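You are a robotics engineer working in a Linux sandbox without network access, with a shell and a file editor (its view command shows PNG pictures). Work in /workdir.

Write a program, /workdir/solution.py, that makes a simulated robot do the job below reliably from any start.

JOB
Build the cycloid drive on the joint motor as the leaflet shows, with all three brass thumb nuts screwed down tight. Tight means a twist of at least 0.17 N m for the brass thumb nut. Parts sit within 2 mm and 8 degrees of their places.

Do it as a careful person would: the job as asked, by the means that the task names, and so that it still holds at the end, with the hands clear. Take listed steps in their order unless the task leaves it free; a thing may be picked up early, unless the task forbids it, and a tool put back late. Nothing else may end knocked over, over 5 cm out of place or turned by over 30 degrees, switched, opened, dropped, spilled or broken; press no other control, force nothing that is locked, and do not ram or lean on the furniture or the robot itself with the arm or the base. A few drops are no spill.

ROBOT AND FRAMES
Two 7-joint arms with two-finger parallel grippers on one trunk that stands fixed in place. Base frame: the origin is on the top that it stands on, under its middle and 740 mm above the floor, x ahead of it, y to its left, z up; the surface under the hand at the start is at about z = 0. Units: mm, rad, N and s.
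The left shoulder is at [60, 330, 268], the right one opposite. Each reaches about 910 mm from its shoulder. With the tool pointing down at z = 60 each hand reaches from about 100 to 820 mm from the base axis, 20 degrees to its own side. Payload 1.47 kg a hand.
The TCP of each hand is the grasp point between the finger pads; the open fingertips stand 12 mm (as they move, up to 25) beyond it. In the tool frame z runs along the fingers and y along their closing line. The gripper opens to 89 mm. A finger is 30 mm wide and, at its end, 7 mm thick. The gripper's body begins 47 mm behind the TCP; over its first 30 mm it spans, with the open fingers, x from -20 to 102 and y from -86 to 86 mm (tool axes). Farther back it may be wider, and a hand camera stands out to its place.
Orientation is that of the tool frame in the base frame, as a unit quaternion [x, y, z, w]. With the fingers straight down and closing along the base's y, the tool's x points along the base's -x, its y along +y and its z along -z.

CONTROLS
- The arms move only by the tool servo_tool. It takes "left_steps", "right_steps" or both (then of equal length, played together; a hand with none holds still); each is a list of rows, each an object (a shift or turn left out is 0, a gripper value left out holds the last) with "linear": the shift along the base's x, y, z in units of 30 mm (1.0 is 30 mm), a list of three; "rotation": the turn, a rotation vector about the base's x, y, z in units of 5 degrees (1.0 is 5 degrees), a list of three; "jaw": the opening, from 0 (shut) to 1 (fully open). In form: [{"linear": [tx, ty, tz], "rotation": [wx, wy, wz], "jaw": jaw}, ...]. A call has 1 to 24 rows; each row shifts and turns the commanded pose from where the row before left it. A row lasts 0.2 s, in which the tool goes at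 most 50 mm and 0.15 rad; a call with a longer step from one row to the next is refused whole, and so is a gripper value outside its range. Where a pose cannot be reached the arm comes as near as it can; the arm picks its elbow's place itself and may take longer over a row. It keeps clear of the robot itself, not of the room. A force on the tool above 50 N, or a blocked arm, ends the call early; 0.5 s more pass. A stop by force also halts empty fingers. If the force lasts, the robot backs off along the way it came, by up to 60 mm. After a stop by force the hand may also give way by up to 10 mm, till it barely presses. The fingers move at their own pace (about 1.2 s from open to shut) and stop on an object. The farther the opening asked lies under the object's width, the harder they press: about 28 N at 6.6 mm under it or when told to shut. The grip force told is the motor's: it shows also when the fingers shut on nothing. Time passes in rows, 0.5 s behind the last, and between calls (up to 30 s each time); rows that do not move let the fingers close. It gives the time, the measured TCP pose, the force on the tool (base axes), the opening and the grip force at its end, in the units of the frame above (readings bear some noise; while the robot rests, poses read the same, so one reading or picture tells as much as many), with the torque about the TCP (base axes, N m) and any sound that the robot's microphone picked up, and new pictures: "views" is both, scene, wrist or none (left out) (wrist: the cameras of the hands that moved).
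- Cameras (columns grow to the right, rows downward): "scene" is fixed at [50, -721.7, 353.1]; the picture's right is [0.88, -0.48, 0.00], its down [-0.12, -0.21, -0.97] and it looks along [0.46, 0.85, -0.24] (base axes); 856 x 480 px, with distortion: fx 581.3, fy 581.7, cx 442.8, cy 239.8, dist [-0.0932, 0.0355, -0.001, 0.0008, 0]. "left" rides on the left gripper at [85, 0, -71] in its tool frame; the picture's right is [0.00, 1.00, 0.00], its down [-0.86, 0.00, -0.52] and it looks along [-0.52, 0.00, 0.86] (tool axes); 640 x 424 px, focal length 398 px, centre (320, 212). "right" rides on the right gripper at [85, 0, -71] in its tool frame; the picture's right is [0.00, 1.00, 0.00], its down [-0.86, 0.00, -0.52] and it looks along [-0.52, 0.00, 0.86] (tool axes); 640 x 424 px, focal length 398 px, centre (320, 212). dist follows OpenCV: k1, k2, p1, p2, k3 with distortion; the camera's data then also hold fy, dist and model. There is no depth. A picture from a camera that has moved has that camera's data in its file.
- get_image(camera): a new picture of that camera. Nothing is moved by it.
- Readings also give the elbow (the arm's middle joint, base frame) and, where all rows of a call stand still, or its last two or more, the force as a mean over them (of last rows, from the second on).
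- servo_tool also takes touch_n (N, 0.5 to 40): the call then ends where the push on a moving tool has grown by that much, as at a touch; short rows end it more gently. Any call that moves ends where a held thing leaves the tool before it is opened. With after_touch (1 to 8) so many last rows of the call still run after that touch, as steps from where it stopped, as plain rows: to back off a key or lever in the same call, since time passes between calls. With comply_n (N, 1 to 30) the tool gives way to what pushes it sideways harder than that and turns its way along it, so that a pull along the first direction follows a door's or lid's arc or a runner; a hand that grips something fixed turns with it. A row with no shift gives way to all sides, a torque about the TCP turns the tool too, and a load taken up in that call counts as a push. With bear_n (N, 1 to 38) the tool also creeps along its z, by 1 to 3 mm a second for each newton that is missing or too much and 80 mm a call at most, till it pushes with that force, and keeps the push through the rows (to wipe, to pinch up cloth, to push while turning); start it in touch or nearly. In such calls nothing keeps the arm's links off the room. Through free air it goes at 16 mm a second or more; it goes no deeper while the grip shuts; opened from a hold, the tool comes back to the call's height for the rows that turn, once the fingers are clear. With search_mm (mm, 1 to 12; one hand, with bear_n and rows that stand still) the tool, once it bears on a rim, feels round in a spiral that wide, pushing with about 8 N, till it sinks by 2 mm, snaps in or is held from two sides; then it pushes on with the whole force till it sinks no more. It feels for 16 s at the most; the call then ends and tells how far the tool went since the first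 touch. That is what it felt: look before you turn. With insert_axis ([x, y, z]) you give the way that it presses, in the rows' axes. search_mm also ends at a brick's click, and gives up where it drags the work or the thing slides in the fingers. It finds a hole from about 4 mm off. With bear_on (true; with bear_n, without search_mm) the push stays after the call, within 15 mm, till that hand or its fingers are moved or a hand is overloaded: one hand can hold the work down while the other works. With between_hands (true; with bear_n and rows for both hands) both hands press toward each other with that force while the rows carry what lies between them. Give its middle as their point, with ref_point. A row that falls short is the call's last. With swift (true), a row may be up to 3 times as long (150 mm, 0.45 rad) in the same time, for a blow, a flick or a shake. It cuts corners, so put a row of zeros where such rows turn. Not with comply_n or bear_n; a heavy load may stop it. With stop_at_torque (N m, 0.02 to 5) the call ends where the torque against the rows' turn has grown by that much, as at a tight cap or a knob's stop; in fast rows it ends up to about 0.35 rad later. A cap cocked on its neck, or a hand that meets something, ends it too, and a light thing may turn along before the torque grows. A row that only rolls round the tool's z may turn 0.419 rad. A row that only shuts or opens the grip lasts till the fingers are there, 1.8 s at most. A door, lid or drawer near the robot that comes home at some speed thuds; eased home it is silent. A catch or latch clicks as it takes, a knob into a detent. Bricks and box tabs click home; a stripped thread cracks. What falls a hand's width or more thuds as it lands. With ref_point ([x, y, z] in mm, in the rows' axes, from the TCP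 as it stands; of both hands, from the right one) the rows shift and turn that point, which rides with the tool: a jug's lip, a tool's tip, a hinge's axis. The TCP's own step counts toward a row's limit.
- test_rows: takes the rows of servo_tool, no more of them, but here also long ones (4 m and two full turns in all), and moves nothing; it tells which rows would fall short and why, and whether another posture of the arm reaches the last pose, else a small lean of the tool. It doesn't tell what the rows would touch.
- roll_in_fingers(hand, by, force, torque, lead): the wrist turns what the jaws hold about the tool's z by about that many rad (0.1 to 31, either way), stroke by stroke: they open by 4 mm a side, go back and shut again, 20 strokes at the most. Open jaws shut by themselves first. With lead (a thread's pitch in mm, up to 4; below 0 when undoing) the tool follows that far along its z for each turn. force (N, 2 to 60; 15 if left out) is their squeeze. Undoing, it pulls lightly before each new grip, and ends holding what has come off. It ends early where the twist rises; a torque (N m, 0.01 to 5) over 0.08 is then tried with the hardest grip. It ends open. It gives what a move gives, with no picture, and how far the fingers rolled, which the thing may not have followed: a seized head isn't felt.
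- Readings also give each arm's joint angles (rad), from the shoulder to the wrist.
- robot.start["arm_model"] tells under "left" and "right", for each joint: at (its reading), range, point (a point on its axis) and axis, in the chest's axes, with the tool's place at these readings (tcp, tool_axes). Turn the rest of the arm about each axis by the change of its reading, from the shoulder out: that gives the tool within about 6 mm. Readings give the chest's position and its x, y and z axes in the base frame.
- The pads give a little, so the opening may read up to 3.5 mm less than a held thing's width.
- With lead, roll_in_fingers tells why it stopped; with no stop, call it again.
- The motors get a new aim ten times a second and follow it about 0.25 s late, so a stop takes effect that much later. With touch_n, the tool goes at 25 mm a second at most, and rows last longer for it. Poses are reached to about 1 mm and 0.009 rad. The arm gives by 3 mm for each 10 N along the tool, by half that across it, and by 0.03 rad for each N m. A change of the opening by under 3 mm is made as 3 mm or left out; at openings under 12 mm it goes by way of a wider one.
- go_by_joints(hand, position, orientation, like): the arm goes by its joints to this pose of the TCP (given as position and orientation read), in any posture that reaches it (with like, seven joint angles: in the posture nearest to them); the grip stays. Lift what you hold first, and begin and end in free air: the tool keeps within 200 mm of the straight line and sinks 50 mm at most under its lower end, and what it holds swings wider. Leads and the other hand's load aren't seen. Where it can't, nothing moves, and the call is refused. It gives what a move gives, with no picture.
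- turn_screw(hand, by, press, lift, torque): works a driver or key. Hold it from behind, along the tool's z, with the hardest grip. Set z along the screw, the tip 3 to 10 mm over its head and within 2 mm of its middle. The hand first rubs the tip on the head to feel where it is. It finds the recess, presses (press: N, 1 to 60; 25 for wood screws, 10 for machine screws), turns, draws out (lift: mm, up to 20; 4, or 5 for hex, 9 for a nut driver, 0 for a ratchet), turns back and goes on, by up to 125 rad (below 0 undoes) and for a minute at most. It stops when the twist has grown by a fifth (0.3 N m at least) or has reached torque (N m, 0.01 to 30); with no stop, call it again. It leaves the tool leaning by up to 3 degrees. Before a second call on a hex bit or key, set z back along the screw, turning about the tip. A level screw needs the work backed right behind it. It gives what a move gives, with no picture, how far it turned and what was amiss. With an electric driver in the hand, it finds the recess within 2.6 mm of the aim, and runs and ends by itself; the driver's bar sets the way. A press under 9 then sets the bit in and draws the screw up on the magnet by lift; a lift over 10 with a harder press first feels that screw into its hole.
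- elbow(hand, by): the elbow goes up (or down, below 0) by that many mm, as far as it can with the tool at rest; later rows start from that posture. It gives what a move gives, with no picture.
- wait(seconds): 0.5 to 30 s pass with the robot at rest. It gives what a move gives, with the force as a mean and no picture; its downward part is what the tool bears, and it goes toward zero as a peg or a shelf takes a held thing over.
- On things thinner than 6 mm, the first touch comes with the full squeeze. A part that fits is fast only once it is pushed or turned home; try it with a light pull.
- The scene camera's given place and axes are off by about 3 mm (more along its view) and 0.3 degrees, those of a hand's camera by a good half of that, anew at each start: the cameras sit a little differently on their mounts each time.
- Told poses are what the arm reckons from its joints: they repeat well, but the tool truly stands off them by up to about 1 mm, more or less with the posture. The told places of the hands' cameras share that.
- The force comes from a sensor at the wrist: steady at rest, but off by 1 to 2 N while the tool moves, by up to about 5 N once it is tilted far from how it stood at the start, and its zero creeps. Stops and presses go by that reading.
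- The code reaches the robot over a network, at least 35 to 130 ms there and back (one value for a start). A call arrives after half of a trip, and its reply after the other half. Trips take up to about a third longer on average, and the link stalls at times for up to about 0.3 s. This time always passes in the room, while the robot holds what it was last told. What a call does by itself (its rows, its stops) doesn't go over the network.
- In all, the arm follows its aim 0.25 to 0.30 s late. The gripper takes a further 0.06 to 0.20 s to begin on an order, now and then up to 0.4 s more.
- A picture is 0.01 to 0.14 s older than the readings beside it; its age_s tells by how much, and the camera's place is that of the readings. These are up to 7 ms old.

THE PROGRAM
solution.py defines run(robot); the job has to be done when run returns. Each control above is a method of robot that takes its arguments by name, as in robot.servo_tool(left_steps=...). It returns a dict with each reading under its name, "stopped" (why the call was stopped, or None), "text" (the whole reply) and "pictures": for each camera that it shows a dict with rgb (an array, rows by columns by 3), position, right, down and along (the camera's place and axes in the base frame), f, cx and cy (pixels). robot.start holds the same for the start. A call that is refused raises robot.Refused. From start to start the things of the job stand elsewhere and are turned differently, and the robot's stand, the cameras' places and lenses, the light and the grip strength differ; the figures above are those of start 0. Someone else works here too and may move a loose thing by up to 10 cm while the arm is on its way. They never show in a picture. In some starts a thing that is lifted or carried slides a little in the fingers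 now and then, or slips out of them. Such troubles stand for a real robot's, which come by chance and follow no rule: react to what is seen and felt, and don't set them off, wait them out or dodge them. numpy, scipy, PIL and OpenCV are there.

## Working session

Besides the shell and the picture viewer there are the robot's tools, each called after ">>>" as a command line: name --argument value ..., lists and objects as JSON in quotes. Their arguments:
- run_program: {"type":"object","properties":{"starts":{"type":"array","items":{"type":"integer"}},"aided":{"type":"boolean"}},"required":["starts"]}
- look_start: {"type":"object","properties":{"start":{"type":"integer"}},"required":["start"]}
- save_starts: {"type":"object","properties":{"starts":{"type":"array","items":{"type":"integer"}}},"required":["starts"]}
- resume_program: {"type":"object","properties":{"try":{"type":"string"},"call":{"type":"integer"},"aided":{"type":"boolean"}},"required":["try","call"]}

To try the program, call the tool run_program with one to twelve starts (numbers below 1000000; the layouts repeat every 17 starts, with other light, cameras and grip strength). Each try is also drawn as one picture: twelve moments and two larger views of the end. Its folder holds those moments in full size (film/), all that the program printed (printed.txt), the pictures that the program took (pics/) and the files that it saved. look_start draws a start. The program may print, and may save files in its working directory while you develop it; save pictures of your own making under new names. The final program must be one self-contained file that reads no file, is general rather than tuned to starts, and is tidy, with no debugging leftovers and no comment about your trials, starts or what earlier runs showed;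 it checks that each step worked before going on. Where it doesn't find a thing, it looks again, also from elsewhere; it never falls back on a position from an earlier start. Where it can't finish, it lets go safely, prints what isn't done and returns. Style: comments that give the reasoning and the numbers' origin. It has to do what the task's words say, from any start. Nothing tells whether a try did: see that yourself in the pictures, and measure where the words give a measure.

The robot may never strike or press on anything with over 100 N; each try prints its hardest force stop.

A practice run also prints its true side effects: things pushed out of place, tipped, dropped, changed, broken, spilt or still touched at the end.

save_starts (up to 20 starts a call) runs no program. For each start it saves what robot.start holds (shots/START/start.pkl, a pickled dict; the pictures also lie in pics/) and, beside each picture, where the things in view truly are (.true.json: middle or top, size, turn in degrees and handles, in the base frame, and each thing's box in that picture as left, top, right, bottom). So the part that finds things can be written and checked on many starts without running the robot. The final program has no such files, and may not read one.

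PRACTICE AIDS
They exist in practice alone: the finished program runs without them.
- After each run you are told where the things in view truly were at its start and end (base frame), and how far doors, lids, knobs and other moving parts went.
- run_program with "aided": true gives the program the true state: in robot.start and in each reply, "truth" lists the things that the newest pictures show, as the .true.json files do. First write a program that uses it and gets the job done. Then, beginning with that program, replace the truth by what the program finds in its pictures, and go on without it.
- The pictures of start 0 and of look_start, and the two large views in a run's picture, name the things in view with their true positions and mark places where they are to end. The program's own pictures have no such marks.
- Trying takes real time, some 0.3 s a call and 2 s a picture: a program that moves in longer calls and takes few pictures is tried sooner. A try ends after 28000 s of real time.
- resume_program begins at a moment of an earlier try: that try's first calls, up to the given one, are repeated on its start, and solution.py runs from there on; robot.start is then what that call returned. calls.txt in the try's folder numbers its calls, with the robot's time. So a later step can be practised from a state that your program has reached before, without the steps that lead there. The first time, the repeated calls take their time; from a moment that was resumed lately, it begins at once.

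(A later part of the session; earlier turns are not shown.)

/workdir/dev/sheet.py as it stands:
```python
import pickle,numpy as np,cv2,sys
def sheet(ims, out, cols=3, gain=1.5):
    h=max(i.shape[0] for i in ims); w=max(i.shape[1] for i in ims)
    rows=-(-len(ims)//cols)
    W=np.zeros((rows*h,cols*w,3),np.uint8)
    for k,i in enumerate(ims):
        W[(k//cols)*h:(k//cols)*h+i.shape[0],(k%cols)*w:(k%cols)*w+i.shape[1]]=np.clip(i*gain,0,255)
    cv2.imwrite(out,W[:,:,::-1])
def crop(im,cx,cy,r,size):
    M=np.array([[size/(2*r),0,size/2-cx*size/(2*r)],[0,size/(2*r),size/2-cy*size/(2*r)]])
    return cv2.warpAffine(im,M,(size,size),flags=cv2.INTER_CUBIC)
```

View /workdir/pics/rect.png

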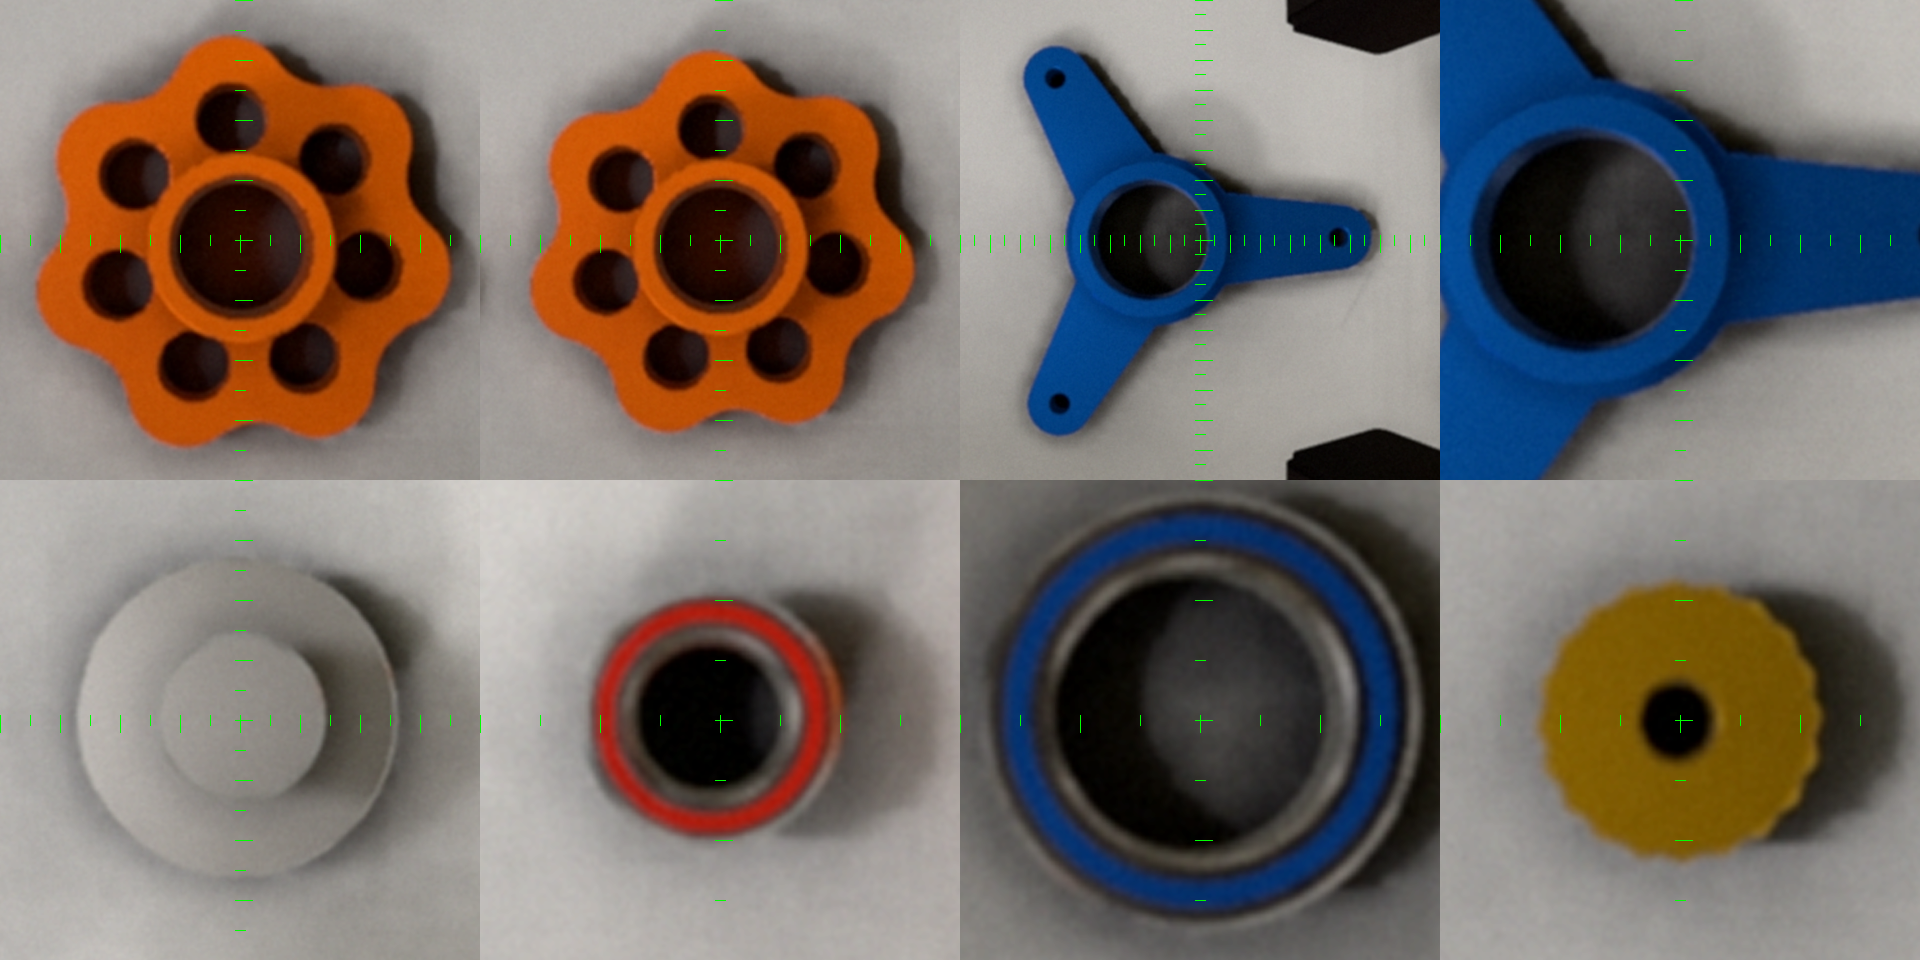

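```bash
cd /workdir; cat > dev/base2.py <<'EOF'
import numpy as np, cv2, pickle
from scipy.spatial.transform import Rotation as Rot
np.set_printoptions(suppress=True, precision=3, linewidth=170)
DOWN = np.diag([-1., 1., -1.])
CAM_P = np.array([85., 0, -70.5])
def Rz(a): return Rot.from_rotvec([0,0,a]).as_matrix()
def Ry(a): return Rot.from_rotvec([0,a,0]).as_matrix()
def Rx(a): return Rot.from_rotvec([a,0,0]).as_matrix()
TILT = np.arctan2(.5165,.8563)
P={}
def brief(o, side):
    return ' | '.join(l for l in o['text'].split('\n') if not l.startswith(('left' if side=='right' else 'right','chest')) and 'elbow' not in l and 'joint angles' not in l).replace(side+'_','')
class Arm:
    def __init__(s, robot, side):
        s.r, s.side = robot, side
        s.take(robot.start); s.sync()
    def sync(s): s.cp, s.cR = s.p.copy(), s.R.copy()
    def take(s, o):
        s.o = o
        s.p = np.array(o[s.side+'_position'], float)
        s.R = Rot.from_quat(o[s.side+'_orientation']).as_matrix()
        s.w = o[s.side+'_gripper_width']
        s.f = np.array(o[s.side+'_force'])
        s.q = np.array(o[s.side+'_joint angles'])
        return o
    def rows(s, p, R, step=45., jaw=None, turn=.14):
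        d = np.asarray(p, float) - s.cp
        w = Rot.from_matrix(R @ s.cR.T).as_rotvec()
        n = int(max(1, np.ceil(np.linalg.norm(d)/step), np.ceil(np.linalg.norm(w)/turn)))
        row = {'linear': list(d/n/30), 'rotation': list(np.degrees(w)/n/5)}
        if jaw is not None: row['jaw'] = jaw/89
        return [dict(row) for _ in range(n)]
    def play(s, rows, **k):
        for i in range(0, len(rows), 24):
            o = s.take(s.r.servo_tool(**{s.side+'_steps': rows[i:i+24]}, **k))
            if o['stopped']: break
        return o
    def go(s, p, R=None, step=45., jaw=None, say=False, **k):
        R = s.cR if R is None else R
        p=np.array(p,float)
        o = s.play(s.rows(p, R, step, jaw), **k)
        e = s.p - p
        print(s.side, 'go', np.round(p,1), 'err', np.round(e,2), 'rot', np.round(Rot.from_matrix(s.R@R.T).as_rotvec()*1000), 'q', s.q.round(2), 'F',s.f,'w',s.w,'t', o['t'], o['stopped'] or '')
        if say: print('   ',brief(o,s.side))
        s.cp,s.cR=p,R
        if o['stopped'] or np.linalg.norm(e)>3: s.sync()
        return o
    def jaw(s,w):
        o=s.play([{'jaw':w/89}]); print('jaw',w,'->',s.w,o[s.side+'_finger_force'],s.f,s.p,o['t'],o['stopped'] or ''); return o
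    def pic(s,name):
        p = s.r.get_image(camera=s.side)['pictures'][s.side]; p['tcp']=s.p; p['R']=s.R; p['w']=s.w; P[name]=p
        pickle.dump(P, open('P.pkl','wb'))
        return p
    def cam_to(s, target, dist, yaw=0., pitch=0.):
        R = Rz(yaw) @ Ry(TILT - pitch) @ DOWN
        along = R @ np.array([-np.sin(TILT), 0, np.cos(TILT)])
        c = np.asarray(target, float) - dist*along
        return c - R @ CAM_P, R
EOF
cat dev/base2.py > solution.py; cat >> solution.py <<'EOF'

def run(robot):
    L, R = Arm(robot,'left'), Arm(robot,'right')
    for tgt,yaw in [([142,-224,25],0),([142,-224,25],-2.2),([86,-25,25],-1.6),([633,230,25],0),([300,-200,25],-3.0)]:
        rows=[{'linear':list((np.array(tgt)+[0,0,120]-R.p)/30),'rotation':[0,0,np.degrees(yaw)/5]},{'linear':[0,0,-4]}]
        o=robot.test_rows(right_steps=rows); print(tgt,yaw,o)
    L.go([330,330,200],Rz(-np.pi/2)@DOWN)
    R.go([420,-60,200],Rz(-.3)@DOWN)
    # gripper shape
    L.go(*L.cam_to([400,-40,200],290,-np.pi/2,1.3))
    R.go([400,-40,170],Rz(-np.pi/2)@DOWN)
    for w in (89,45,20):
        R.jaw(w); L.pic(f'grip{w}')
    R.go([400,-40,170],DOWN); L.pic('gripside')
    L.go([330,330,200],Rz(-np.pi/2)@DOWN)
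    R.go([420,-80,120]); 
    R.go([350,-300,120],Rz(-1)@DOWN)
    for w in (89,60,45,30,20,14,0):
        R.jaw(w); R.go([350,-300,32]); R.go([350,-300,5],step=1.5,touch_n=3,say=w==89); R.go([350,-300,40])
    R.go([330,-200,250],Rz(-2.5)@DOWN,jaw=89)
    R.go(*R.cam_to([30,0,60],330,-3.6,.7)); R.pic('trunk0')
    R.go(*R.cam_to([30,0,60],330,-3.2,.4)); R.pic('trunk1')
    R.go([330,-300,250],Rz(-2.5)@DOWN)
    L.go([330,250,250],Rz(-2.5)@DOWN)
    L.go(*L.cam_to([30,0,60],330,-2.3,.8)); L.pic('trunk2')
    L.go([330,330,200],Rz(-1.5)@DOWN)
    # roller
    Y=Rz(-1.0)@DOWN
    L.go([397,255,60],Y,jaw=30); L.pic('r_hover')
    L.go([397,255,28],step=10); L.pic('r_down')
    L.jaw(0); L.pic('r_grip')
    L.go([397,255,120]); L.pic('r_held')
    Y=Rz(-np.pi/2)@DOWN
    L.go([334.5,70,120],Y); L.go([334.5,70,96],step=10); L.pic('r_over')
    L.go([334.5,70,70],step=1.5,touch_n=4,say=True); L.pic('r_in')
    L.jaw(20); L.go([334.5,70,130]); L.pic('r_after')
EOF
```

```text
(no output)
```

>>> run_program --starts '[0]'

```text
start 0: the program ran to its end; ended at 89 s after 74 calls; force stops 0; side effects: none; picture: runs/004_start0/film.png
truly, at the start (base frame, mm): bronze roller middle [397.0, 255.0, 7.0], turned -110.0 degrees; bronze roller middle [221.0, 187.0, 7.0], turned 35.0 degrees; bronze roller middle [553.0, 264.0, 7.0], turned 132.0 degrees; bronze roller middle [360.0, 454.0, 7.0], turned 80.0 degrees; bronze roller middle [363.0, 354.0, 7.0], turned -90.0 degrees; bronze roller middle [425.0, 188.0, 7.0], turned -5.0 degrees; small bearing middle [266.0, -175.0, 7.0], turned 74.0 degrees; large bearing middle [488.0, 16.0, 5.0], turned -72.0 degrees; lobed disc middle [332.0, -166.0, 9.0], turned -86.0 degrees; output hub middle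 [174.0, -219.0, 25.0], turned 143.0 degrees; three-armed cover middle [471.0, -170.0, 9.0], turned -89.0 degrees; brass thumb nut middle [198.0, -113.0, 7.0], turned 128.0 degrees; brass thumb nut middle [421.0, 373.0, 7.0], turned -65.0 degrees; brass thumb nut middle [262.0, 131.0, 7.0], turned -130.0 degrees; cycloid drive leaflet middle [657.0, -69.0, 133.0], turned -88.0 degrees
truly, at the end (base frame, mm): bronze roller middle [335.0, 70.0, 53.0], turned -143.0 degrees; bronze roller middle [221.0, 187.0, 7.0], turned 35.0 degrees; bronze roller middle [553.0, 264.0, 7.0], turned 132.0 degrees; bronze roller middle [392.0, 136.0, 7.0], turned -126.0 degrees; bronze roller middle [360.0, 454.0, 7.0], turned 80.0 degrees; bronze roller middle [363.0, 354.0, 7.0], turned -90.0 degrees; bronze roller middle [425.0, 188.0, 7.0], turned -5.0 degrees; small bearing middle [266.0, -175.0, 7.0], turned 74.0 degrees; large bearing middle [488.0, 16.0, 5.0], turned -72.0 degrees; lobed disc middle [332.0, -166.0, 9.0], turned -86.0 degrees; output hub middle [174.0, -219.0, 25.0], turned 143.0 degrees; three-armed cover middle [471.0, -170.0, 9.0], turned -89.0 degrees; brass thumb nut middle [198.0, -113.0, 7.0], turned 128.0 degrees; brass thumb nut middle [421.0, 373.0, 7.0], turned -65.0 degrees; brass thumb nut middle [262.0, 131.0, 7.0], turned -130.0 degrees; cycloid drive leaflet middle [657.0, -69.0, 133.0], turned -88.0 degrees
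 0.76  2.48  0.77  1.66  0.95] F [0.7 0.  0. ] w 88.7 t 63.2 
right go [ 84.3  -3.2 282.1] err [-0.31 -0.22 -0.27] rot [ 4. -2.  7.] q [ 0.16 -1.15  0.9   2.31  0.71  1.61  0.83] F [ 0.6 -0.8  0.5] w 88.7 t 64.7 
right go [ 330. -300.  250.] err [ 0.1 -1.1 -0.6] rot [2. 1. 1.] q [ 0.09 -0.72  0.01  2.59  0.01  1.28 -0.55] F [0.4 0.3 0.2] w 88.7 t 67.3 
left go [330. 250. 250.] err [-0.4  0.2  0.9] rot [-1. -3. -1.] q [-0.3  -0.78  0.46  2.55  0.33  1.32  0.6 ] F [-0.1 -0.2  0.2] w 88.7 t 69.4 
left go [121.  101.9 243.4] err [-0.01  0.15  0.54] rot [ 3. -9.  4.] q [ 0.05 -1.32  0.6   2.69  0.82  1.79  1.19] F [ 0.4 -0.6 -0.1] w 88.7 t 71.2 
left go [330. 330. 200.] err [0.  0.1 0.2] rot [ 0. -3.  4.] q [-0.67 -0.84  0.58  2.7   0.45  1.23  1.23] F [-0.1 -0.4  0.4] w 88.7 t 73.3 
left go [397. 255.  60.] err [ 0.7 -0.1  0.6] rot [1. 2. 7.] q [-1.1  -0.32  1.39  2.66  0.56  0.62  1.96] F [-0.7 -0.5  0.8] w 29.6 t 74.8 
left go [397. 255.  28.] err [ 0.3 -0.5  0.8] rot [-1. -2.  3.] q [-1.47 -0.24  1.78  2.68  0.53  0.47  1.98] F [-0.3 -0.4  0.4] w 29.6 t 76.3 
jaw 0 -> 13.9 27.8 [-0.1 -0.4  0.2] [397.4 254.7  28.7] 77.8 
left go [397. 255. 120.] err [ 1.  -0.5  1.2] rot [ 4. -5.  6.] q [-0.84 -0.48  1.07  2.61  0.56  0.86  1.94] F [-0.5 -0.6  0.1] w 13.9 t 79.0 
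left go [334.5  70.  120. ] err [ 0.6 -0.6  1.3] rot [ 3. -3.  1.] q [-0.55 -0.48  1.3   2.49  0.6   0.89  1.87] F [-0.1 -0.1  0.3] w 13.9 t 80.9 
left go [334.5  70.   96. ] err [0.8 0.  0.8] rot [ 3. -3.  1.] q [-0.64 -0.43  1.41  2.52  0.6   0.79  1.88] F [-0.1 -0.4  0.4] w 13.9 t 82.1 
left go [334.5  70.   70. ] err [ 0.9 -0.5  4.6] rot [ 1. -1.  1.] q [-0.77 -0.39  1.56  2.53  0.61  0.71  1.88] F [-0.2 -0.5  1.1] w 13.9 t 86.3 stopped in row 18 (left hand): the force on the tool changed by as much as was asked; the commanded pose now lies on the row's line, as far along as the tool got
    t: 86.3 | position: [335.4, 69.5, 74.6] | orientation: [0.707, 0.708, 0.001, 0.0] | force: [-0.2, -0.5, 1.1] | torque: [0.07, 0.01, 0.0] | gripper_width: 13.9 | finger_force: 27.4 | left joints allow a turn about the tool's z of: [5.236, -1.571] | stopped in row 18 (left hand): the force on the tool changed by as much as was asked; the commanded pose now lies on the row's line, as far along as the tool got
jaw 20 -> 20.1 0.1 [-0.1 -0.5  0.5] [335.3  69.6  74.6] 87.4 
left go [334.5  70.  130. ] err [0.3 0.8 0.4] rot [ 0. -3.  1.] q [-0.51 -0.49  1.24  2.49  0.59  0.91  1.88] F [-0.2 -0.5  0.2] w 20.1 t 88.5
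```

```bash
cd /workdir; head -52 runs/004_start0/printed.txt | cut -c1-420 | grep -v 'go \[ 350. -300.   [34][02]' | sed 's/the commanded pose now.*//'; cd dev; python3 -c "
from sheet import *
P=pickle.load(open('../runs/004_start0/P.pkl','rb'))
ims=[P[k]['rgb'][::-1,::-1] for k in ('grip89','grip20','gripside','trunk0','trunk1','trunk2')]+[P[k]['rgb'] for k in ('r_hover','r_grip','r_held','r_over','r_in','r_after')]
sheet(ims,'../pics/a.png',3)
"
```

```text
[142, -224, 25] 0 {'stopped': None, 'text': 'right hand would fall short: row 2 (row 2: joint 2, 4 at its end (1 is at the shoulder); short by 81.0 mm and 0.0 rad; no clear posture reaches the last pose from here; it does with the tool turned by [-0.262, 0.0, 0.0] rad about the base axes)', 'right hand would fall short': 'row 2 (row 2: joint 2, 4 at its end (1 is at the shoulder); short by 81.0 mm and 0.0 rad; no cle
[142, -224, 25] -2.2 {'stopped': None, 'text': 'right hand would fall short: row 2 (row 2: joint 2, 4 at its end (1 is at the shoulder); short by 81.0 mm and 0.0 rad; another posture of the arm reaches the last pose)', 'right hand would fall short': 'row 2 (row 2: joint 2, 4 at its end (1 is at the shoulder); short by 81.0 mm and 0.0 rad; another posture of the arm reaches the last pose)', 'pictures': {}}
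[86, -25, 25] -1.6 {'stopped': None, 'text': "right hand would fall short: row 2 (row 2: the arm would meet the robot's body; short by 71.0 mm and 0.0 rad; no clear posture reaches the last pose from here)", 'right hand would fall short': "row 2 (row 2: the arm would meet the robot's body; short by 71.0 mm and 0.0 rad; no clear posture reaches the last pose from here)", 'pictures': {}}
[633, 230, 25] 0 {'stopped': None, 'text': 'right hand would fall short: row 1, 2 (row 1: the arm is stretched; short by 144.0 mm and 0.0 rad; no clear posture reaches the last pose from here)', 'right hand would fall short': 'row 1, 2 (row 1: the arm is stretched; short by 144.0 mm and 0.0 rad; no clear posture reaches the last pose from here)', 'pictures': {}}
[300, -200, 25] -3.0 {'stopped': None, 'text': 'every row is in reach', 'every row is in reach': '', 'pictures': {}}
left go [330. 330. 200.] err [ 0.4 -0.1  0.7] rot [-0.  3.  3.] q [-0.62 -0.81  0.55  2.7   0.41  1.21  1.2 ] F [ 0.  -0.2 -0.1] w 88.7 t 3.4 
right go [420. -60. 200.] err [-1.   0.1 -0.1] rot [-2.  0.  1.] q [ 0.48 -0.04  0.17  2.17  0.    1.01 -2.2 ] F [-0.1  0.6 -0.4] w 88.7 t 5.0 
left go [400.  129.2 284.7] err [ 0.6  -0.23  0.87] rot [1. 1. 3.] q [-0.42 -0.48  0.48  2.42  1.02  1.33  1.23] F [-0.6 -0.9  0.1] w 88.7 t 6.8 
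right go [400. -40. 170.] err [-0.4  0.5 -0.5] rot [-4.  1. -1.] q [ 0.49 -0.    0.22  2.22  0.    0.93 -0.86] F [ 0.   0.1 -0.1] w 88.7 t 9.4 
jaw 89 -> 88.7 0.0 [0.1 0.  0. ] [399.9 -39.6 169.9] 10.3 
jaw 45 -> 44.9 0.1 [ 0.1 -0.1 -0.2] [399.9 -39.6 169.8] 11.9 
jaw 20 -> 19.6 0.1 [ 0.1  0.1 -0.1] [399.9 -39.6 169.8] 13.2 
right go [400. -40. 170.] err [-0.2  0.4 -0.6] rot [ 0. -2.  0.] q [ 0.48 -0.    0.23  2.22  0.    0.92 -2.44] F [ 0.1  0.1 -0.1] w 19.6 t 16.3 
left go [330. 330. 200.] err [-0.1  0.   0.7] rot [-1. -4.  3.] q [-0.62 -0.82  0.54  2.7   0.42  1.21  1.19] F [-0.3 -0.1  0.3] w 88.7 t 18.2 
right go [420. -80. 120.] err [-0.8  0.  -0.7] rot [ 0.  0. -2.] q [ 0.43  0.05  0.18  2.32 -0.01  0.77 -2.52] F [ 0.   0.1 -0.2] w 19.6 t 19.2 
right go [ 350. -300.  120.] err [-1.1 -0.1 -0.5] rot [ 5. -3.  1.] q [ 0.12 -0.46 -0.02  2.82 -0.01  0.78 -2.04] F [-0.4  0.4 -0.3] w 19.6 t 21.5 
jaw 89 -> 88.7 0.1 [0.1 0.1 0. ] [ 349.5 -299.5  120. ] 23.3 
right go [ 350. -300.    5.] err [-0.6  0.5  7.3] rot [ 0.  0. -2.] q [ 0.14 -0.04 -0.04  2.88 -0.    0.3  -2.03] F [0.4 0.5 0.5] w 88.7 t 28.1 stopped in row 16 (right hand): the force on the tool changed by as much as was asked; 
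    t: 28.1 | position: [349.4, -299.5, 12.3] | orientation: [0.48, 0.877, 0.0, 0.0] | force: [0.4, 0.5, 0.5] | torque: [-0.07, 0.04, 0.02] | gripper_width: 88.7 | finger_force: 0.2 | right joints allow a turn about the tool's z of: [5.061, -1.047] | stopped in row 16 (right hand): the force on the tool changed by as much as was asked; 
jaw 60 -> 60.0 0.1 [ 0.2  0.  -0.2] [ 349.7 -300.3   39.6] 30.3 
right go [ 350. -300.    5.] err [ 0.3 -0.3 16. ] rot [ 2. -1.  0.] q [ 0.14 -0.09 -0.04  2.88 -0.01  0.34 -2.03] F [0.5 0.4 0.6] w 60.0 t 33.6 stopped in row 9 (right hand): the force on the tool changed by as much as was asked; 
jaw 45 -> 44.9 0.0 [ 0.4  0.2 -0.2] [ 349.2 -300.1   39.9] 35.6 
right go [ 350. -300.    5.] err [-0.4 -0.1 18.7] rot [0. 0. 0.] q [ 0.14 -0.1  -0.04  2.88 -0.01  0.35 -2.03] F [0.1 0.1 0.7] w 44.9 t 38.5 stopped in row 8 (right hand): the force on the tool changed by as much as was asked; 
jaw 30 -> 29.9 0.0 [0.4 0.1 0. ] [ 349.9 -300.4   39.9] 40.5 
right go [ 350. -300.    5.] err [-0.1 -0.4 20.1] rot [0. 0. 0.] q [ 0.14 -0.1  -0.04  2.88 -0.01  0.36 -2.03] F [0.1 0.2 0.6] w 29.9 t 43.2 stopped in row 7 (right hand): the force on the tool changed by as much as was asked; 
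jaw 20 -> 20.1 0.1 [ 0.4  0.  -0.1] [ 349.8 -299.5   39.6] 45.2 
right go [ 350. -300.    5.] err [ 0.3  0.4 20.1] rot [ 1. -3. -0.] q [ 0.14 -0.1  -0.04  2.88 -0.01  0.36 -2.03] F [0.4 0.  0.4] w 20.1 t 47.9 stopped in row 6 (right hand): the force on the tool changed by as much as was asked; 
jaw 14 -> 13.9 0.0 [ 0.2  0.1 -0.2] [ 349.7 -300.5   40. ] 49.7 
right go [ 350. -300.    5.] err [-0.1 -0.3 20.2] rot [0. 0. 0.] q [ 0.14 -0.11 -0.04  2.89 -0.01  0.36 -2.03] F [0.4 0.2 0.3] w 13.9 t 52.5 stopped in row 7 (right hand): the force on the tool changed by as much as was asked; 
jaw 0 -> 0.0 22.4 [ 0.4 -0.1 -0.1] [ 349.9 -299.4   39.9] 54.5 
right go [ 350. -300.    5.] err [ 0.1  0.5 19.5] rot [-3. -1. -0.] q [ 0.15 -0.1  -0.04  2.89 -0.01  0.35 -2.03] F [0.4 0.  0.6] w 0.0 t 57.4 stopped in row 8 (right hand): the force on the tool changed by as much as was asked; 
right go [ 330. -200.  250.] err [-0.2  0.   0.3] rot [ 8.  1. -1.] q [ 0.02 -0.66  0.35  2.52  0.23  1.26 -0.42] F [0.1 0.  0.2] w 88.7 t 61.0 
right go [135.5 -52.  256.1] err [-0.06  0.24  0.12] rot [ 5. -6.  0.] q [ 0.05 -1.07  0.76  2.48  0.77  1.66  0.95] F [0.7 0.  0. ] w 88.7 t 63.2 
right go [ 84.3  -3.2 282.1] err [-0.31 -0.22 -0.27] rot [ 4. -2.  7.] q [ 0.16 -1.15  0.9   2.31  0.71  1.61  0.83] F [ 0.6 -0.8  0.5] w 88.7 t 64.7 
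right go [ 330. -300.  250.] err [ 0.1 -1.1 -0.6] rot [2. 1. 1.] q [ 0.09 -0.72  0.01  2.59  0.01  1.28 -0.55] F [0.4 0.3 0.2] w 88.7 t 67.3 
left go [330. 250. 250.] err [-0.4  0.2  0.9] rot [-1. -3. -1.] q [-0.3  -0.78  0.46  2.55  0.33  1.32  0.6 ] F [-0.1 -0.2  0.2] w 88.7 t 69.4 
left go [121.  101.9 243.4] err [-0.01  0.15  0.54] rot [ 3. -9.  4.] q [ 0.05 -1.32  0.6   2.69  0.82  1.79  1.19] F [ 0.4 -0.6 -0.1] w 88.7 t 71.2 
left go [330. 330. 200.] err [0.  0.1 0.2] rot [ 0. -3.  4.] q [-0.67 -0.84  0.58  2.7   0.45  1.23  1.23] F [-0.1 -0.4  0.4] w 88.7 t 73.3 
```

View /workdir/pics/a.png

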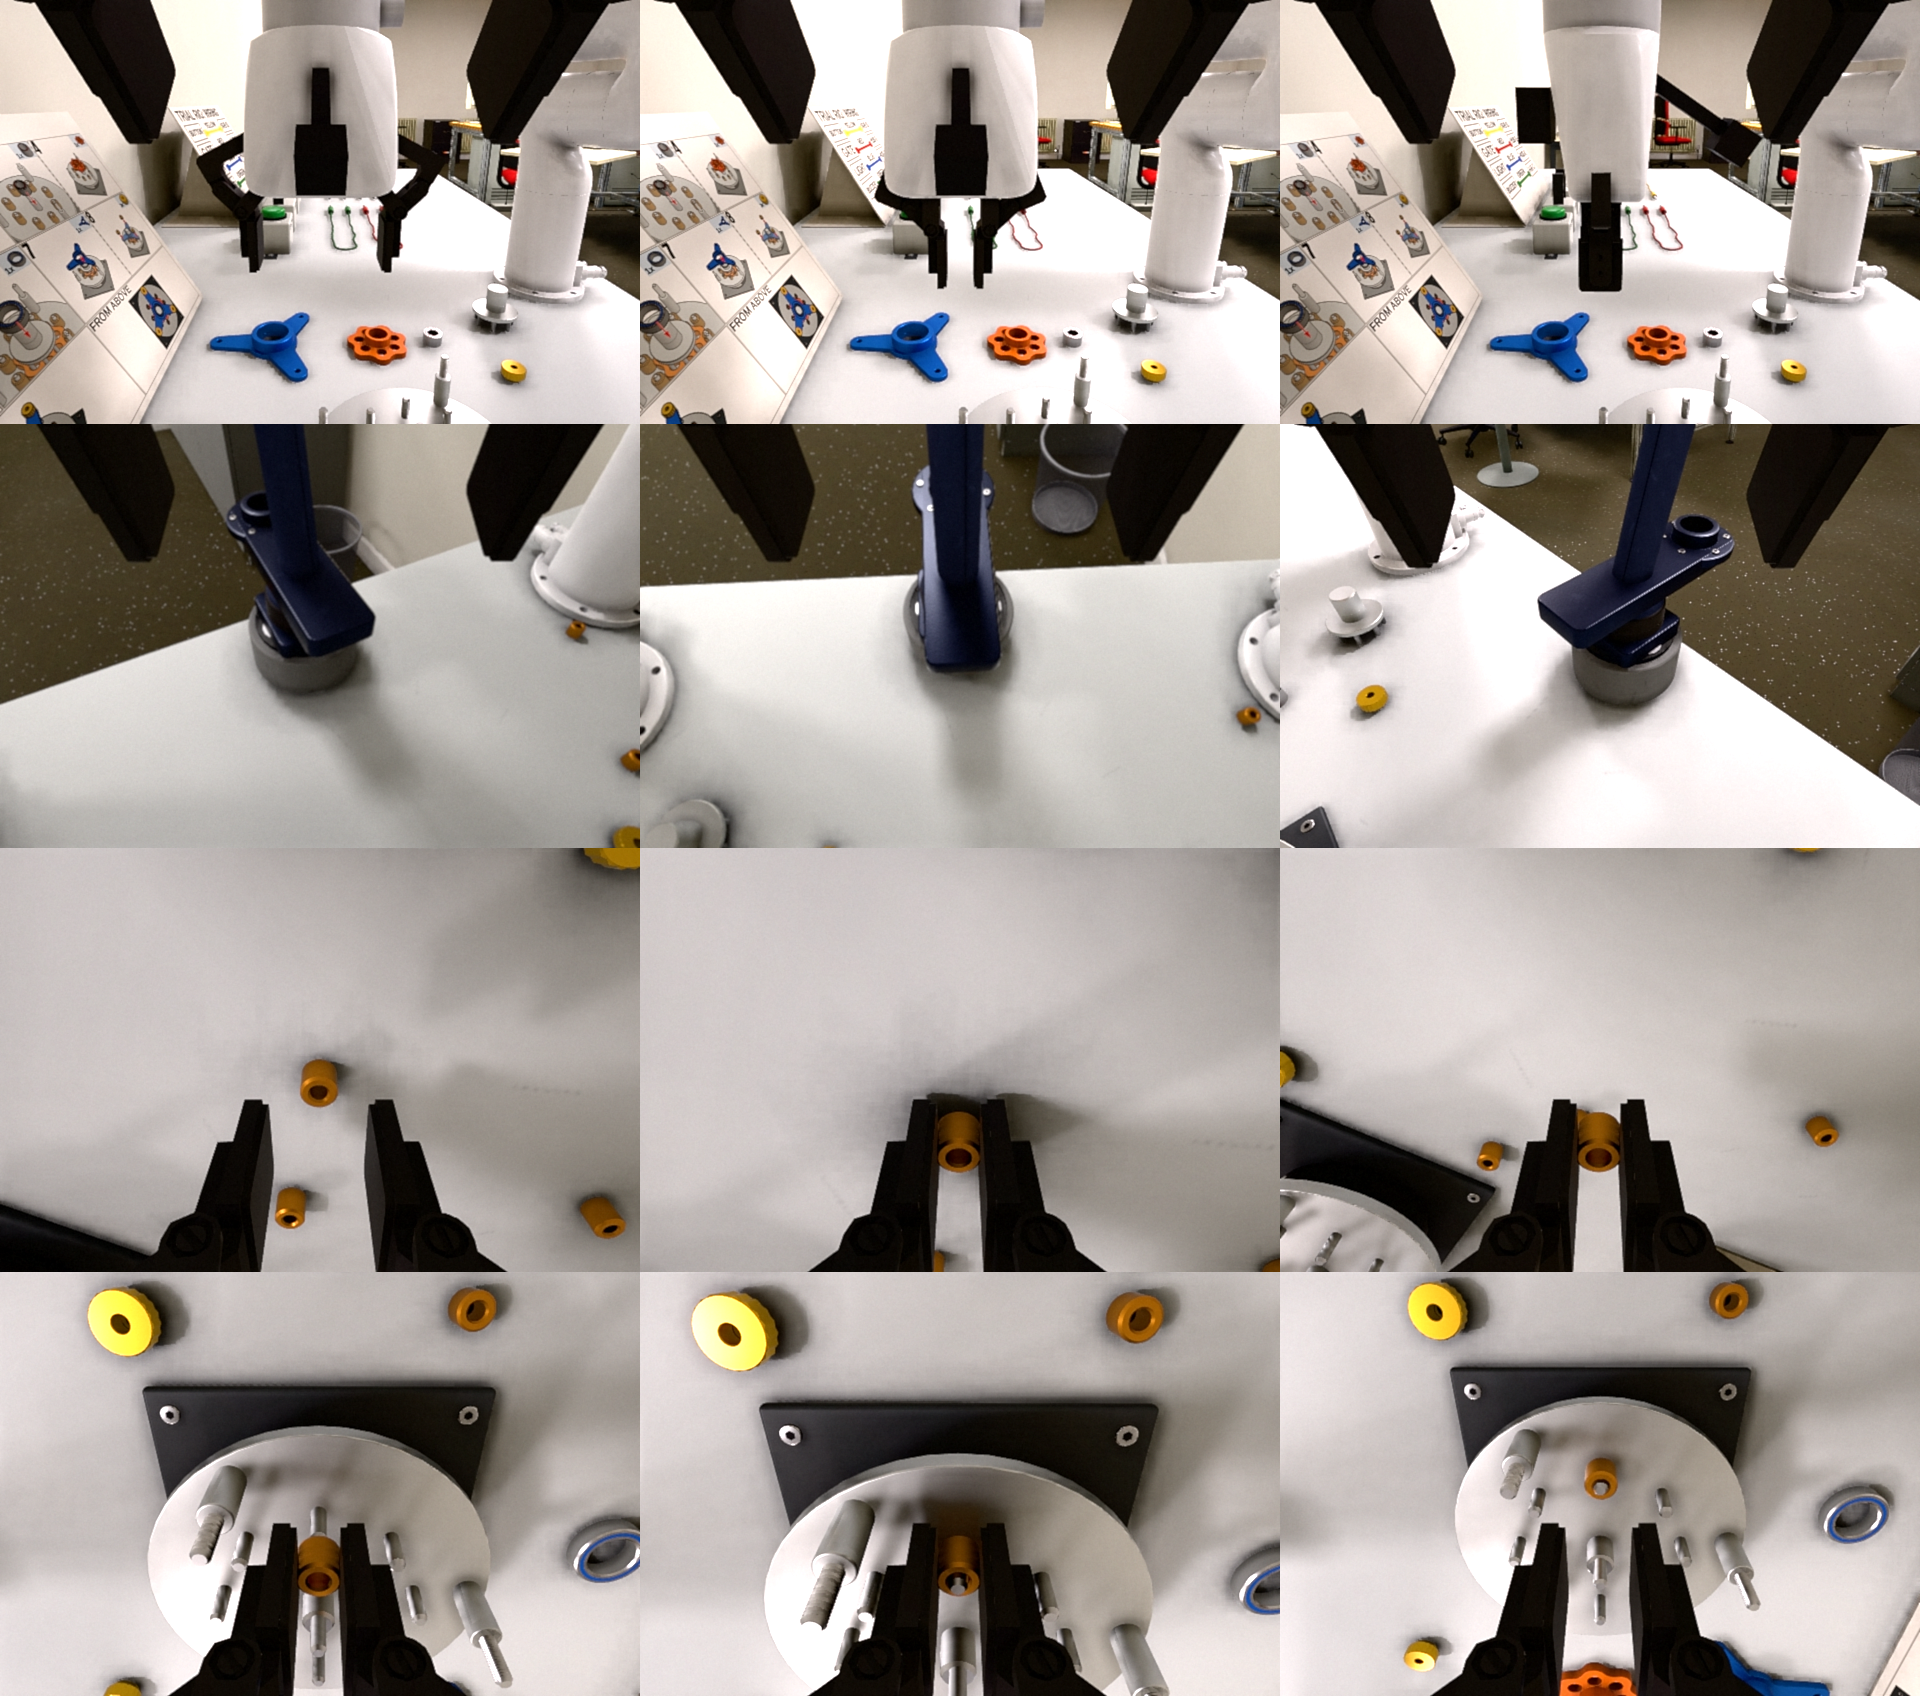

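```bash
cd /workdir; cat dev/base2.py > solution.py; cat >> solution.py <<'EOF'

M=np.array([334.7,30.0])
def run(robot):
    L, R = Arm(robot,'left'), Arm(robot,'right')
    def truth(a,name,near):
        T=robot.get_image(camera=a.side)['truth']
        c=min((t for t in T if t['name']==name),key=lambda t:np.hypot(*(np.array(t['centre'][:2])-near)))
        print(c); return np.array(c['centre'][:2],float),c['yaw']
    def pick(a,name,near,yaw,z,w,tag):
        Y=Rz(yaw)@DOWN
        a.go([*near,150],Y,jaw=w+14); c,y=truth(a,name,near)
        if np.hypot(*(c-near))<2: c=np.array(near)
        a.go([*c,z+30]); a.go([*c,z],step=10); a.jaw(0); z=a.p[2]; a.go([*c,150]); 
        if tag: a.pic(tag+'_held')
        return y,z
    def put(a,xy,yaw,z,top,w,tag,f=5):
        a.go([*xy,150],Rz(yaw)@DOWN); a.go([*xy,z+top+4],step=15); a.pic(tag+'_over')
        a.go([*xy,z-3],step=3,touch_n=f); print('  >>>',tag,'above seat',round(a.p[2]-z,1))
        if a.p[2]-z>1.2:
            a.play([{}]*4,bear_n=12,search_mm=3); a.sync(); print(brief(a.o,a.side)); print('  >>>',tag,'above seat',round(a.p[2]-z,1))
        a.pic(tag+'_in'); a.jaw(w+6); a.go([*xy,150]); a.pic(tag+'_after')
    R.go([330,-330,250],Rz(-1)@DOWN)
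    L.go([330,330,200],Rz(-1.5)@DOWN)
    ro=[(397,255),(221,187),(553,264),(360,454),(363,354),(425,188),(392,136)]
    L.go(*L.cam_to([300,300,0],450,-1.5,0)); T=robot.get_image(camera='left')['truth']
    L.go(*L.cam_to([200,300,0],450,-1.5,0)); T=robot.get_image(camera='left')['truth']
    ro=[t['centre'][:2] for t in T if t['name']=='bronze roller']; print(ro)
    for k,c in enumerate(ro):
        a=k*np.pi/4
        y,z=pick(L,'bronze roller',np.array(c,float),-1.5,27.5,14,None)
        yaw=-((-a)%np.pi)-(np.pi if (-a)%np.pi<.9 else 0)
        put(L,M+40*np.array([np.cos(a),np.sin(a)]),yaw,z+46,17,14,f'ro{k}')
    L.go([330,330,200],Rz(-1.5)@DOWN)
    y,z=pick(R,'small bearing',(265.2,-174.8),-1.6,27.5,22,'sb'); put(R,M+[0,-2.8],-.3,z+46,31,22,'sb')
    y,z=pick(R,'lobed disc',(332,-167.2),-.3,35,29,'disc'); put(R,M+[0,-3],-.3+np.radians(-90-y),z+46,31,29,'disc')
    y,z=pick(R,'output hub',(174,-218.5),-2.4,55,24,'hub')
    R.go([300,-100,150],Rz(-.3)@DOWN); L.go(*L.cam_to([300,-100,110],230,-np.pi/2,1.75)); L.pic('hub_side')
    R.go([300,-100,230]); L.go(*L.cam_to([300,-100,190],200,-np.pi/2,2.2)); L.pic('hub_under')
    L.go([330,330,200],Rz(-1.5)@DOWN)
EOF
```

```text
(no output)
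```

>>> run_program --starts '[0]' --aided true

```text
start 0: the program ran to its end; ended at 194 s after 150 calls; force stops 0; side effects: none; picture: runs/005_start0/film.png
truly, at the start (base frame, mm): bronze roller middle [397.0, 255.0, 7.0], turned -110.0 degrees; bronze roller middle [221.0, 187.0, 7.0], turned 35.0 degrees; bronze roller middle [553.0, 264.0, 7.0], turned 132.0 degrees; bronze roller middle [360.0, 454.0, 7.0], turned 80.0 degrees; bronze roller middle [363.0, 354.0, 7.0], turned -90.0 degrees; bronze roller middle [425.0, 188.0, 7.0], turned -5.0 degrees; small bearing middle [266.0, -175.0, 7.0], turned 74.0 degrees; large bearing middle [488.0, 16.0, 5.0], turned -72.0 degrees; lobed disc middle [332.0, -166.0, 9.0], turned -86.0 degrees; output hub middle [174.0, -219.0, 25.0], turned 143.0 degrees; three-armed cover middle [471.0, -170.0, 9.0], turned -89.0 degrees; brass thumb nut middle [198.0, -113.0, 7.0], turned 128.0 degrees; brass thumb nut middle [421.0, 373.0, 7.0], turned -65.0 degrees; brass thumb nut middle [262.0, 131.0, 7.0], turned -130.0 degrees; cycloid drive leaflet middle [657.0, -69.0, 133.0], turned -88.0 degrees
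truly, at the end (base frame, mm): bronze roller middle [375.0, 30.0, 53.0], turned 156.0 degrees; bronze roller middle [363.0, 58.0, 53.0], turned 1.0 degrees; bronze roller middle [307.0, 1.0, 53.0], turned -158.0 degrees; bronze roller middle [335.0, -11.0, 53.0], turned -7.0 degrees; small bearing middle [335.0, 27.0, 53.0], turned 150.0 degrees; large bearing middle [488.0, 16.0, 5.0], turned -72.0 degrees; lobed disc middle [335.0, 28.0, 55.0], turned -90.0 degrees; output hub middle [430.0, -171.0, 30.0], turned -154.0 degrees; three-armed cover middle [472.0, -170.0, 9.0], turned -89.0 degrees; brass thumb nut middle [198.0, -113.0, 7.0], turned 128.0 degrees; cycloid drive leaflet middle [657.0, -69.0, 133.0], turned -88.0 degrees
4.9 
right go [334.7  27.  150. ] err [-0.7  0.  -0.8] rot [ 2. -0. -2.] q [ 0.44  0.04  0.48  2.24 -0.02  0.86 -1.84] F [ 0.2  0.  -0.2] w 29.6 t 166.8 
right go [334.7  27.  116.4] err [-0.5 -0.5  0.1] rot [ 2. -2. -2.] q [ 0.44  0.1   0.48  2.28 -0.07  0.77 -1.8 ] F [ 0.2  0.3 -0.2] w 29.6 t 168.0 
right go [334.7  27.   78.4] err [-0.5  0.   2.4] rot [ 2. -2. -2.] q [ 0.45  0.19  0.46  2.3  -0.13  0.67 -1.75] F [0.4 0.1 0.8] w 29.6 t 171.6 stopped in row 13 (right hand): the force on the tool changed by as much as was asked; the commanded pose now lies on the row's line, as far along as the tool got
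  >>> disc above seat -0.6
jaw 35 -> 34.3 0.1 [ 0.5 -0.1  0.4] [334.2  27.   80.7] 172.8 
right go [334.7  27.  150. ] err [-0.2 -1.   0.2] rot [ 2. -0.  0.] q [ 0.43  0.04  0.49  2.24 -0.02  0.86 -1.84] F [0.4 0.2 0.1] w 34.3 t 173.8 
right go [ 174.  -218.5  150. ] err [ 0.  -1.1 -0.3] rot [ 4. -0.  1.] q [ 0.36 -1.39  0.41  3.08  0.41  1.44 -0.36] F [0.3 0.2 0.1] w 37.6 t 177.5 
{'name': 'output hub', 'centre': [174.0, -219.0, 25.0], 'size': [54.0, 54.0, 50.0], 'yaw': 143.0, 'tilt': 0, 'foot_top_z': [0.0, 50.0]}
right go [ 174.  -218.5   85. ] err [ 0.4 -0.9  0.4] rot [5. 4. 1.] q [ 1.53 -1.78 -1.12  3.16 -1.11  1.77  0.8 ] F [0.9 0.3 0.1] w 37.6 t 179.5 
right go [ 174.  -218.5   55. ] err [ 0.9 -0.1 16.1] rot [0. 0. 1.] q [ 1.6  -2.02 -1.32  3.16 -1.31  2.02  0.87] F [0.2 0.1 0.3] w 37.6 t 180.5 
jaw 0 -> 23.6 28.1 [0.1 0.2 0.4] [ 174.8 -218.6   71.1] 181.7 
right go [ 174.  -218.5  150. ] err [-0.1  0.  -0.6] rot [-1. -3. -0.] q [ 1.76 -1.75 -0.79  3.   -0.81  1.84  0.91] F [ 0.4  0.1 -0.7] w 23.6 t 182.7 
right go [ 300. -100.  150.] err [-31.5 -29.8  -0.7] rot [  -4.    1. -523.] q [ 2.26 -1.69 -1.09  2.63 -1.2   1.91 -0.53] F [0.5 0.3 0.2] w 0.0 t 185.6 stopped in row 12 (right hand): the held thing left the tool; the commanded pose is now the measured one
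left go [300.   30.2 123.4] err [-0.5   1.1   0.42] rot [ 5.  6. -1.] q [ 0.22 -0.09  0.21  2.84  1.82  1.09  0.42] F [ 0.5 -1.1 -0.1] w 20.1 t 188.0 
right go [ 300. -100.  230.] err [-0.3 -0.1  0.3] rot [ 1.  2. -0.] q [ 2.44 -1.52 -0.95  2.35 -1.06  1.96 -0.54] F [0.4 0.3 0.1] w 0.0 t 189.4 
left go [300.   -1.2 163.1] err [  3.2   23.5  -11.67] rot [113.  21.  42.] q [0.15 0.11 0.13 2.83 1.88 1.47 0.2 ] F [ -0.2  41.5 -12.9] w 20.1 t 190.8 
left go [330. 330. 200.] err [ -5.  -22.6  10.8] rot [-120.   33.  -13.] q [-0.35 -0.72  0.29  2.67  0.32  1.24  1.38] F [-0.7 -0.8  0.4] w 20.1 t 193.9
```

```bash
cd /workdir; grep -E '>>>|search|^t:|^\[\[|jaw 0' runs/005_start0/printed.txt | cut -c1-500; cd dev; python3 -c "
from sheet import *
P=pickle.load(open('../runs/005_start0/P.pkl','rb'))
ims=[P[k]['rgb'] for k in ('ro0_over','ro7_over','sb_held','sb_over','sb_after','disc_held','disc_over','disc_after','hub_held')]
sheet(ims,'../pics/a.png',3,1.3)
"
```

```text
[[397.0, 255.0], [221.0, 187.0], [102.0, 256.0], [553.0, 264.0], [360.0, 454.0], [363.0, 354.0], [425.0, 188.0]]
jaw 0 -> 13.9 27.7 [-0.3 -0.3  0.4] [397.3 255.4  26.4] 14.1 
  >>> ro0 above seat -0.4
jaw 0 -> 13.9 28.3 [-0.3  0.2  0.6] [220.1 187.2  27.3] 32.3 
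  >>> ro1 above seat -0.1
jaw 0 -> 0.0 23.2 [ 0.  -0.3  0.7] [135.9 230.8 141. ] 46.9 
  >>> ro2 above seat -3.5
jaw 0 -> 13.6 27.2 [ 0.1 -0.2  0.4] [552.  264.   27.7] 63.0 
  >>> ro3 above seat 0.2
jaw 0 -> 13.6 28.0 [-0.3 -0.5  0. ] [359.8 453.8  27.8] 82.9 
  >>> ro4 above seat 0.1
jaw 0 -> 13.9 28.1 [-0.4 -0.4  0.4] [363.3 354.2  27.1] 102.2 
  >>> ro5 above seat 17.3
t: 119.8 | position: [306.3, 1.3, 71.9] | orientation: [0.923, 0.385, 0.011, -0.006] | force: [-0.3, -0.3, 1.1] | mean force: [-0.29, -1.13, 7.08] | torque: [0.11, -0.03, 0.01] | gripper_width: 13.6 | finger_force: 27.5 | left joints allow a turn about the tool's z of: [5.585, -1.222] | the left tool went since the first touch: [-0.7, -0.7, -1.4] | stopped in row 4 (left hand): it sank and bears again, or is held from two sides; the commanded pose is now the measured one
  >>> ro5 above seat -1.2
jaw 0 -> 13.6 28.0 [-0.4 -0.1  0.2] [424.1 186.2  27. ] 128.9 
  >>> ro6 above seat 0.3
jaw 0 -> 21.6 27.9 [0.5 0.  0.3] [ 264.9 -175.1   26.4] 147.1 
  >>> sb above seat -0.1
jaw 0 -> 29.6 27.6 [0.3 0.  0.1] [ 331.3 -167.6   35.4] 163.7 
  >>> disc above seat -0.6
jaw 0 -> 23.6 28.1 [0.1 0.2 0.4] [ 174.8 -218.6   71.1] 181.7 Traceback (most recent call last):
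  File "<string>", line 4, in <module>
    ims=[P[k]['rgb'] for k in ('ro0_over','ro7_over','sb_held','sb_over','sb_after','disc_held','disc_over','disc_after','hub_held')]
         ~^^^
KeyError: 'ro7_over'
```

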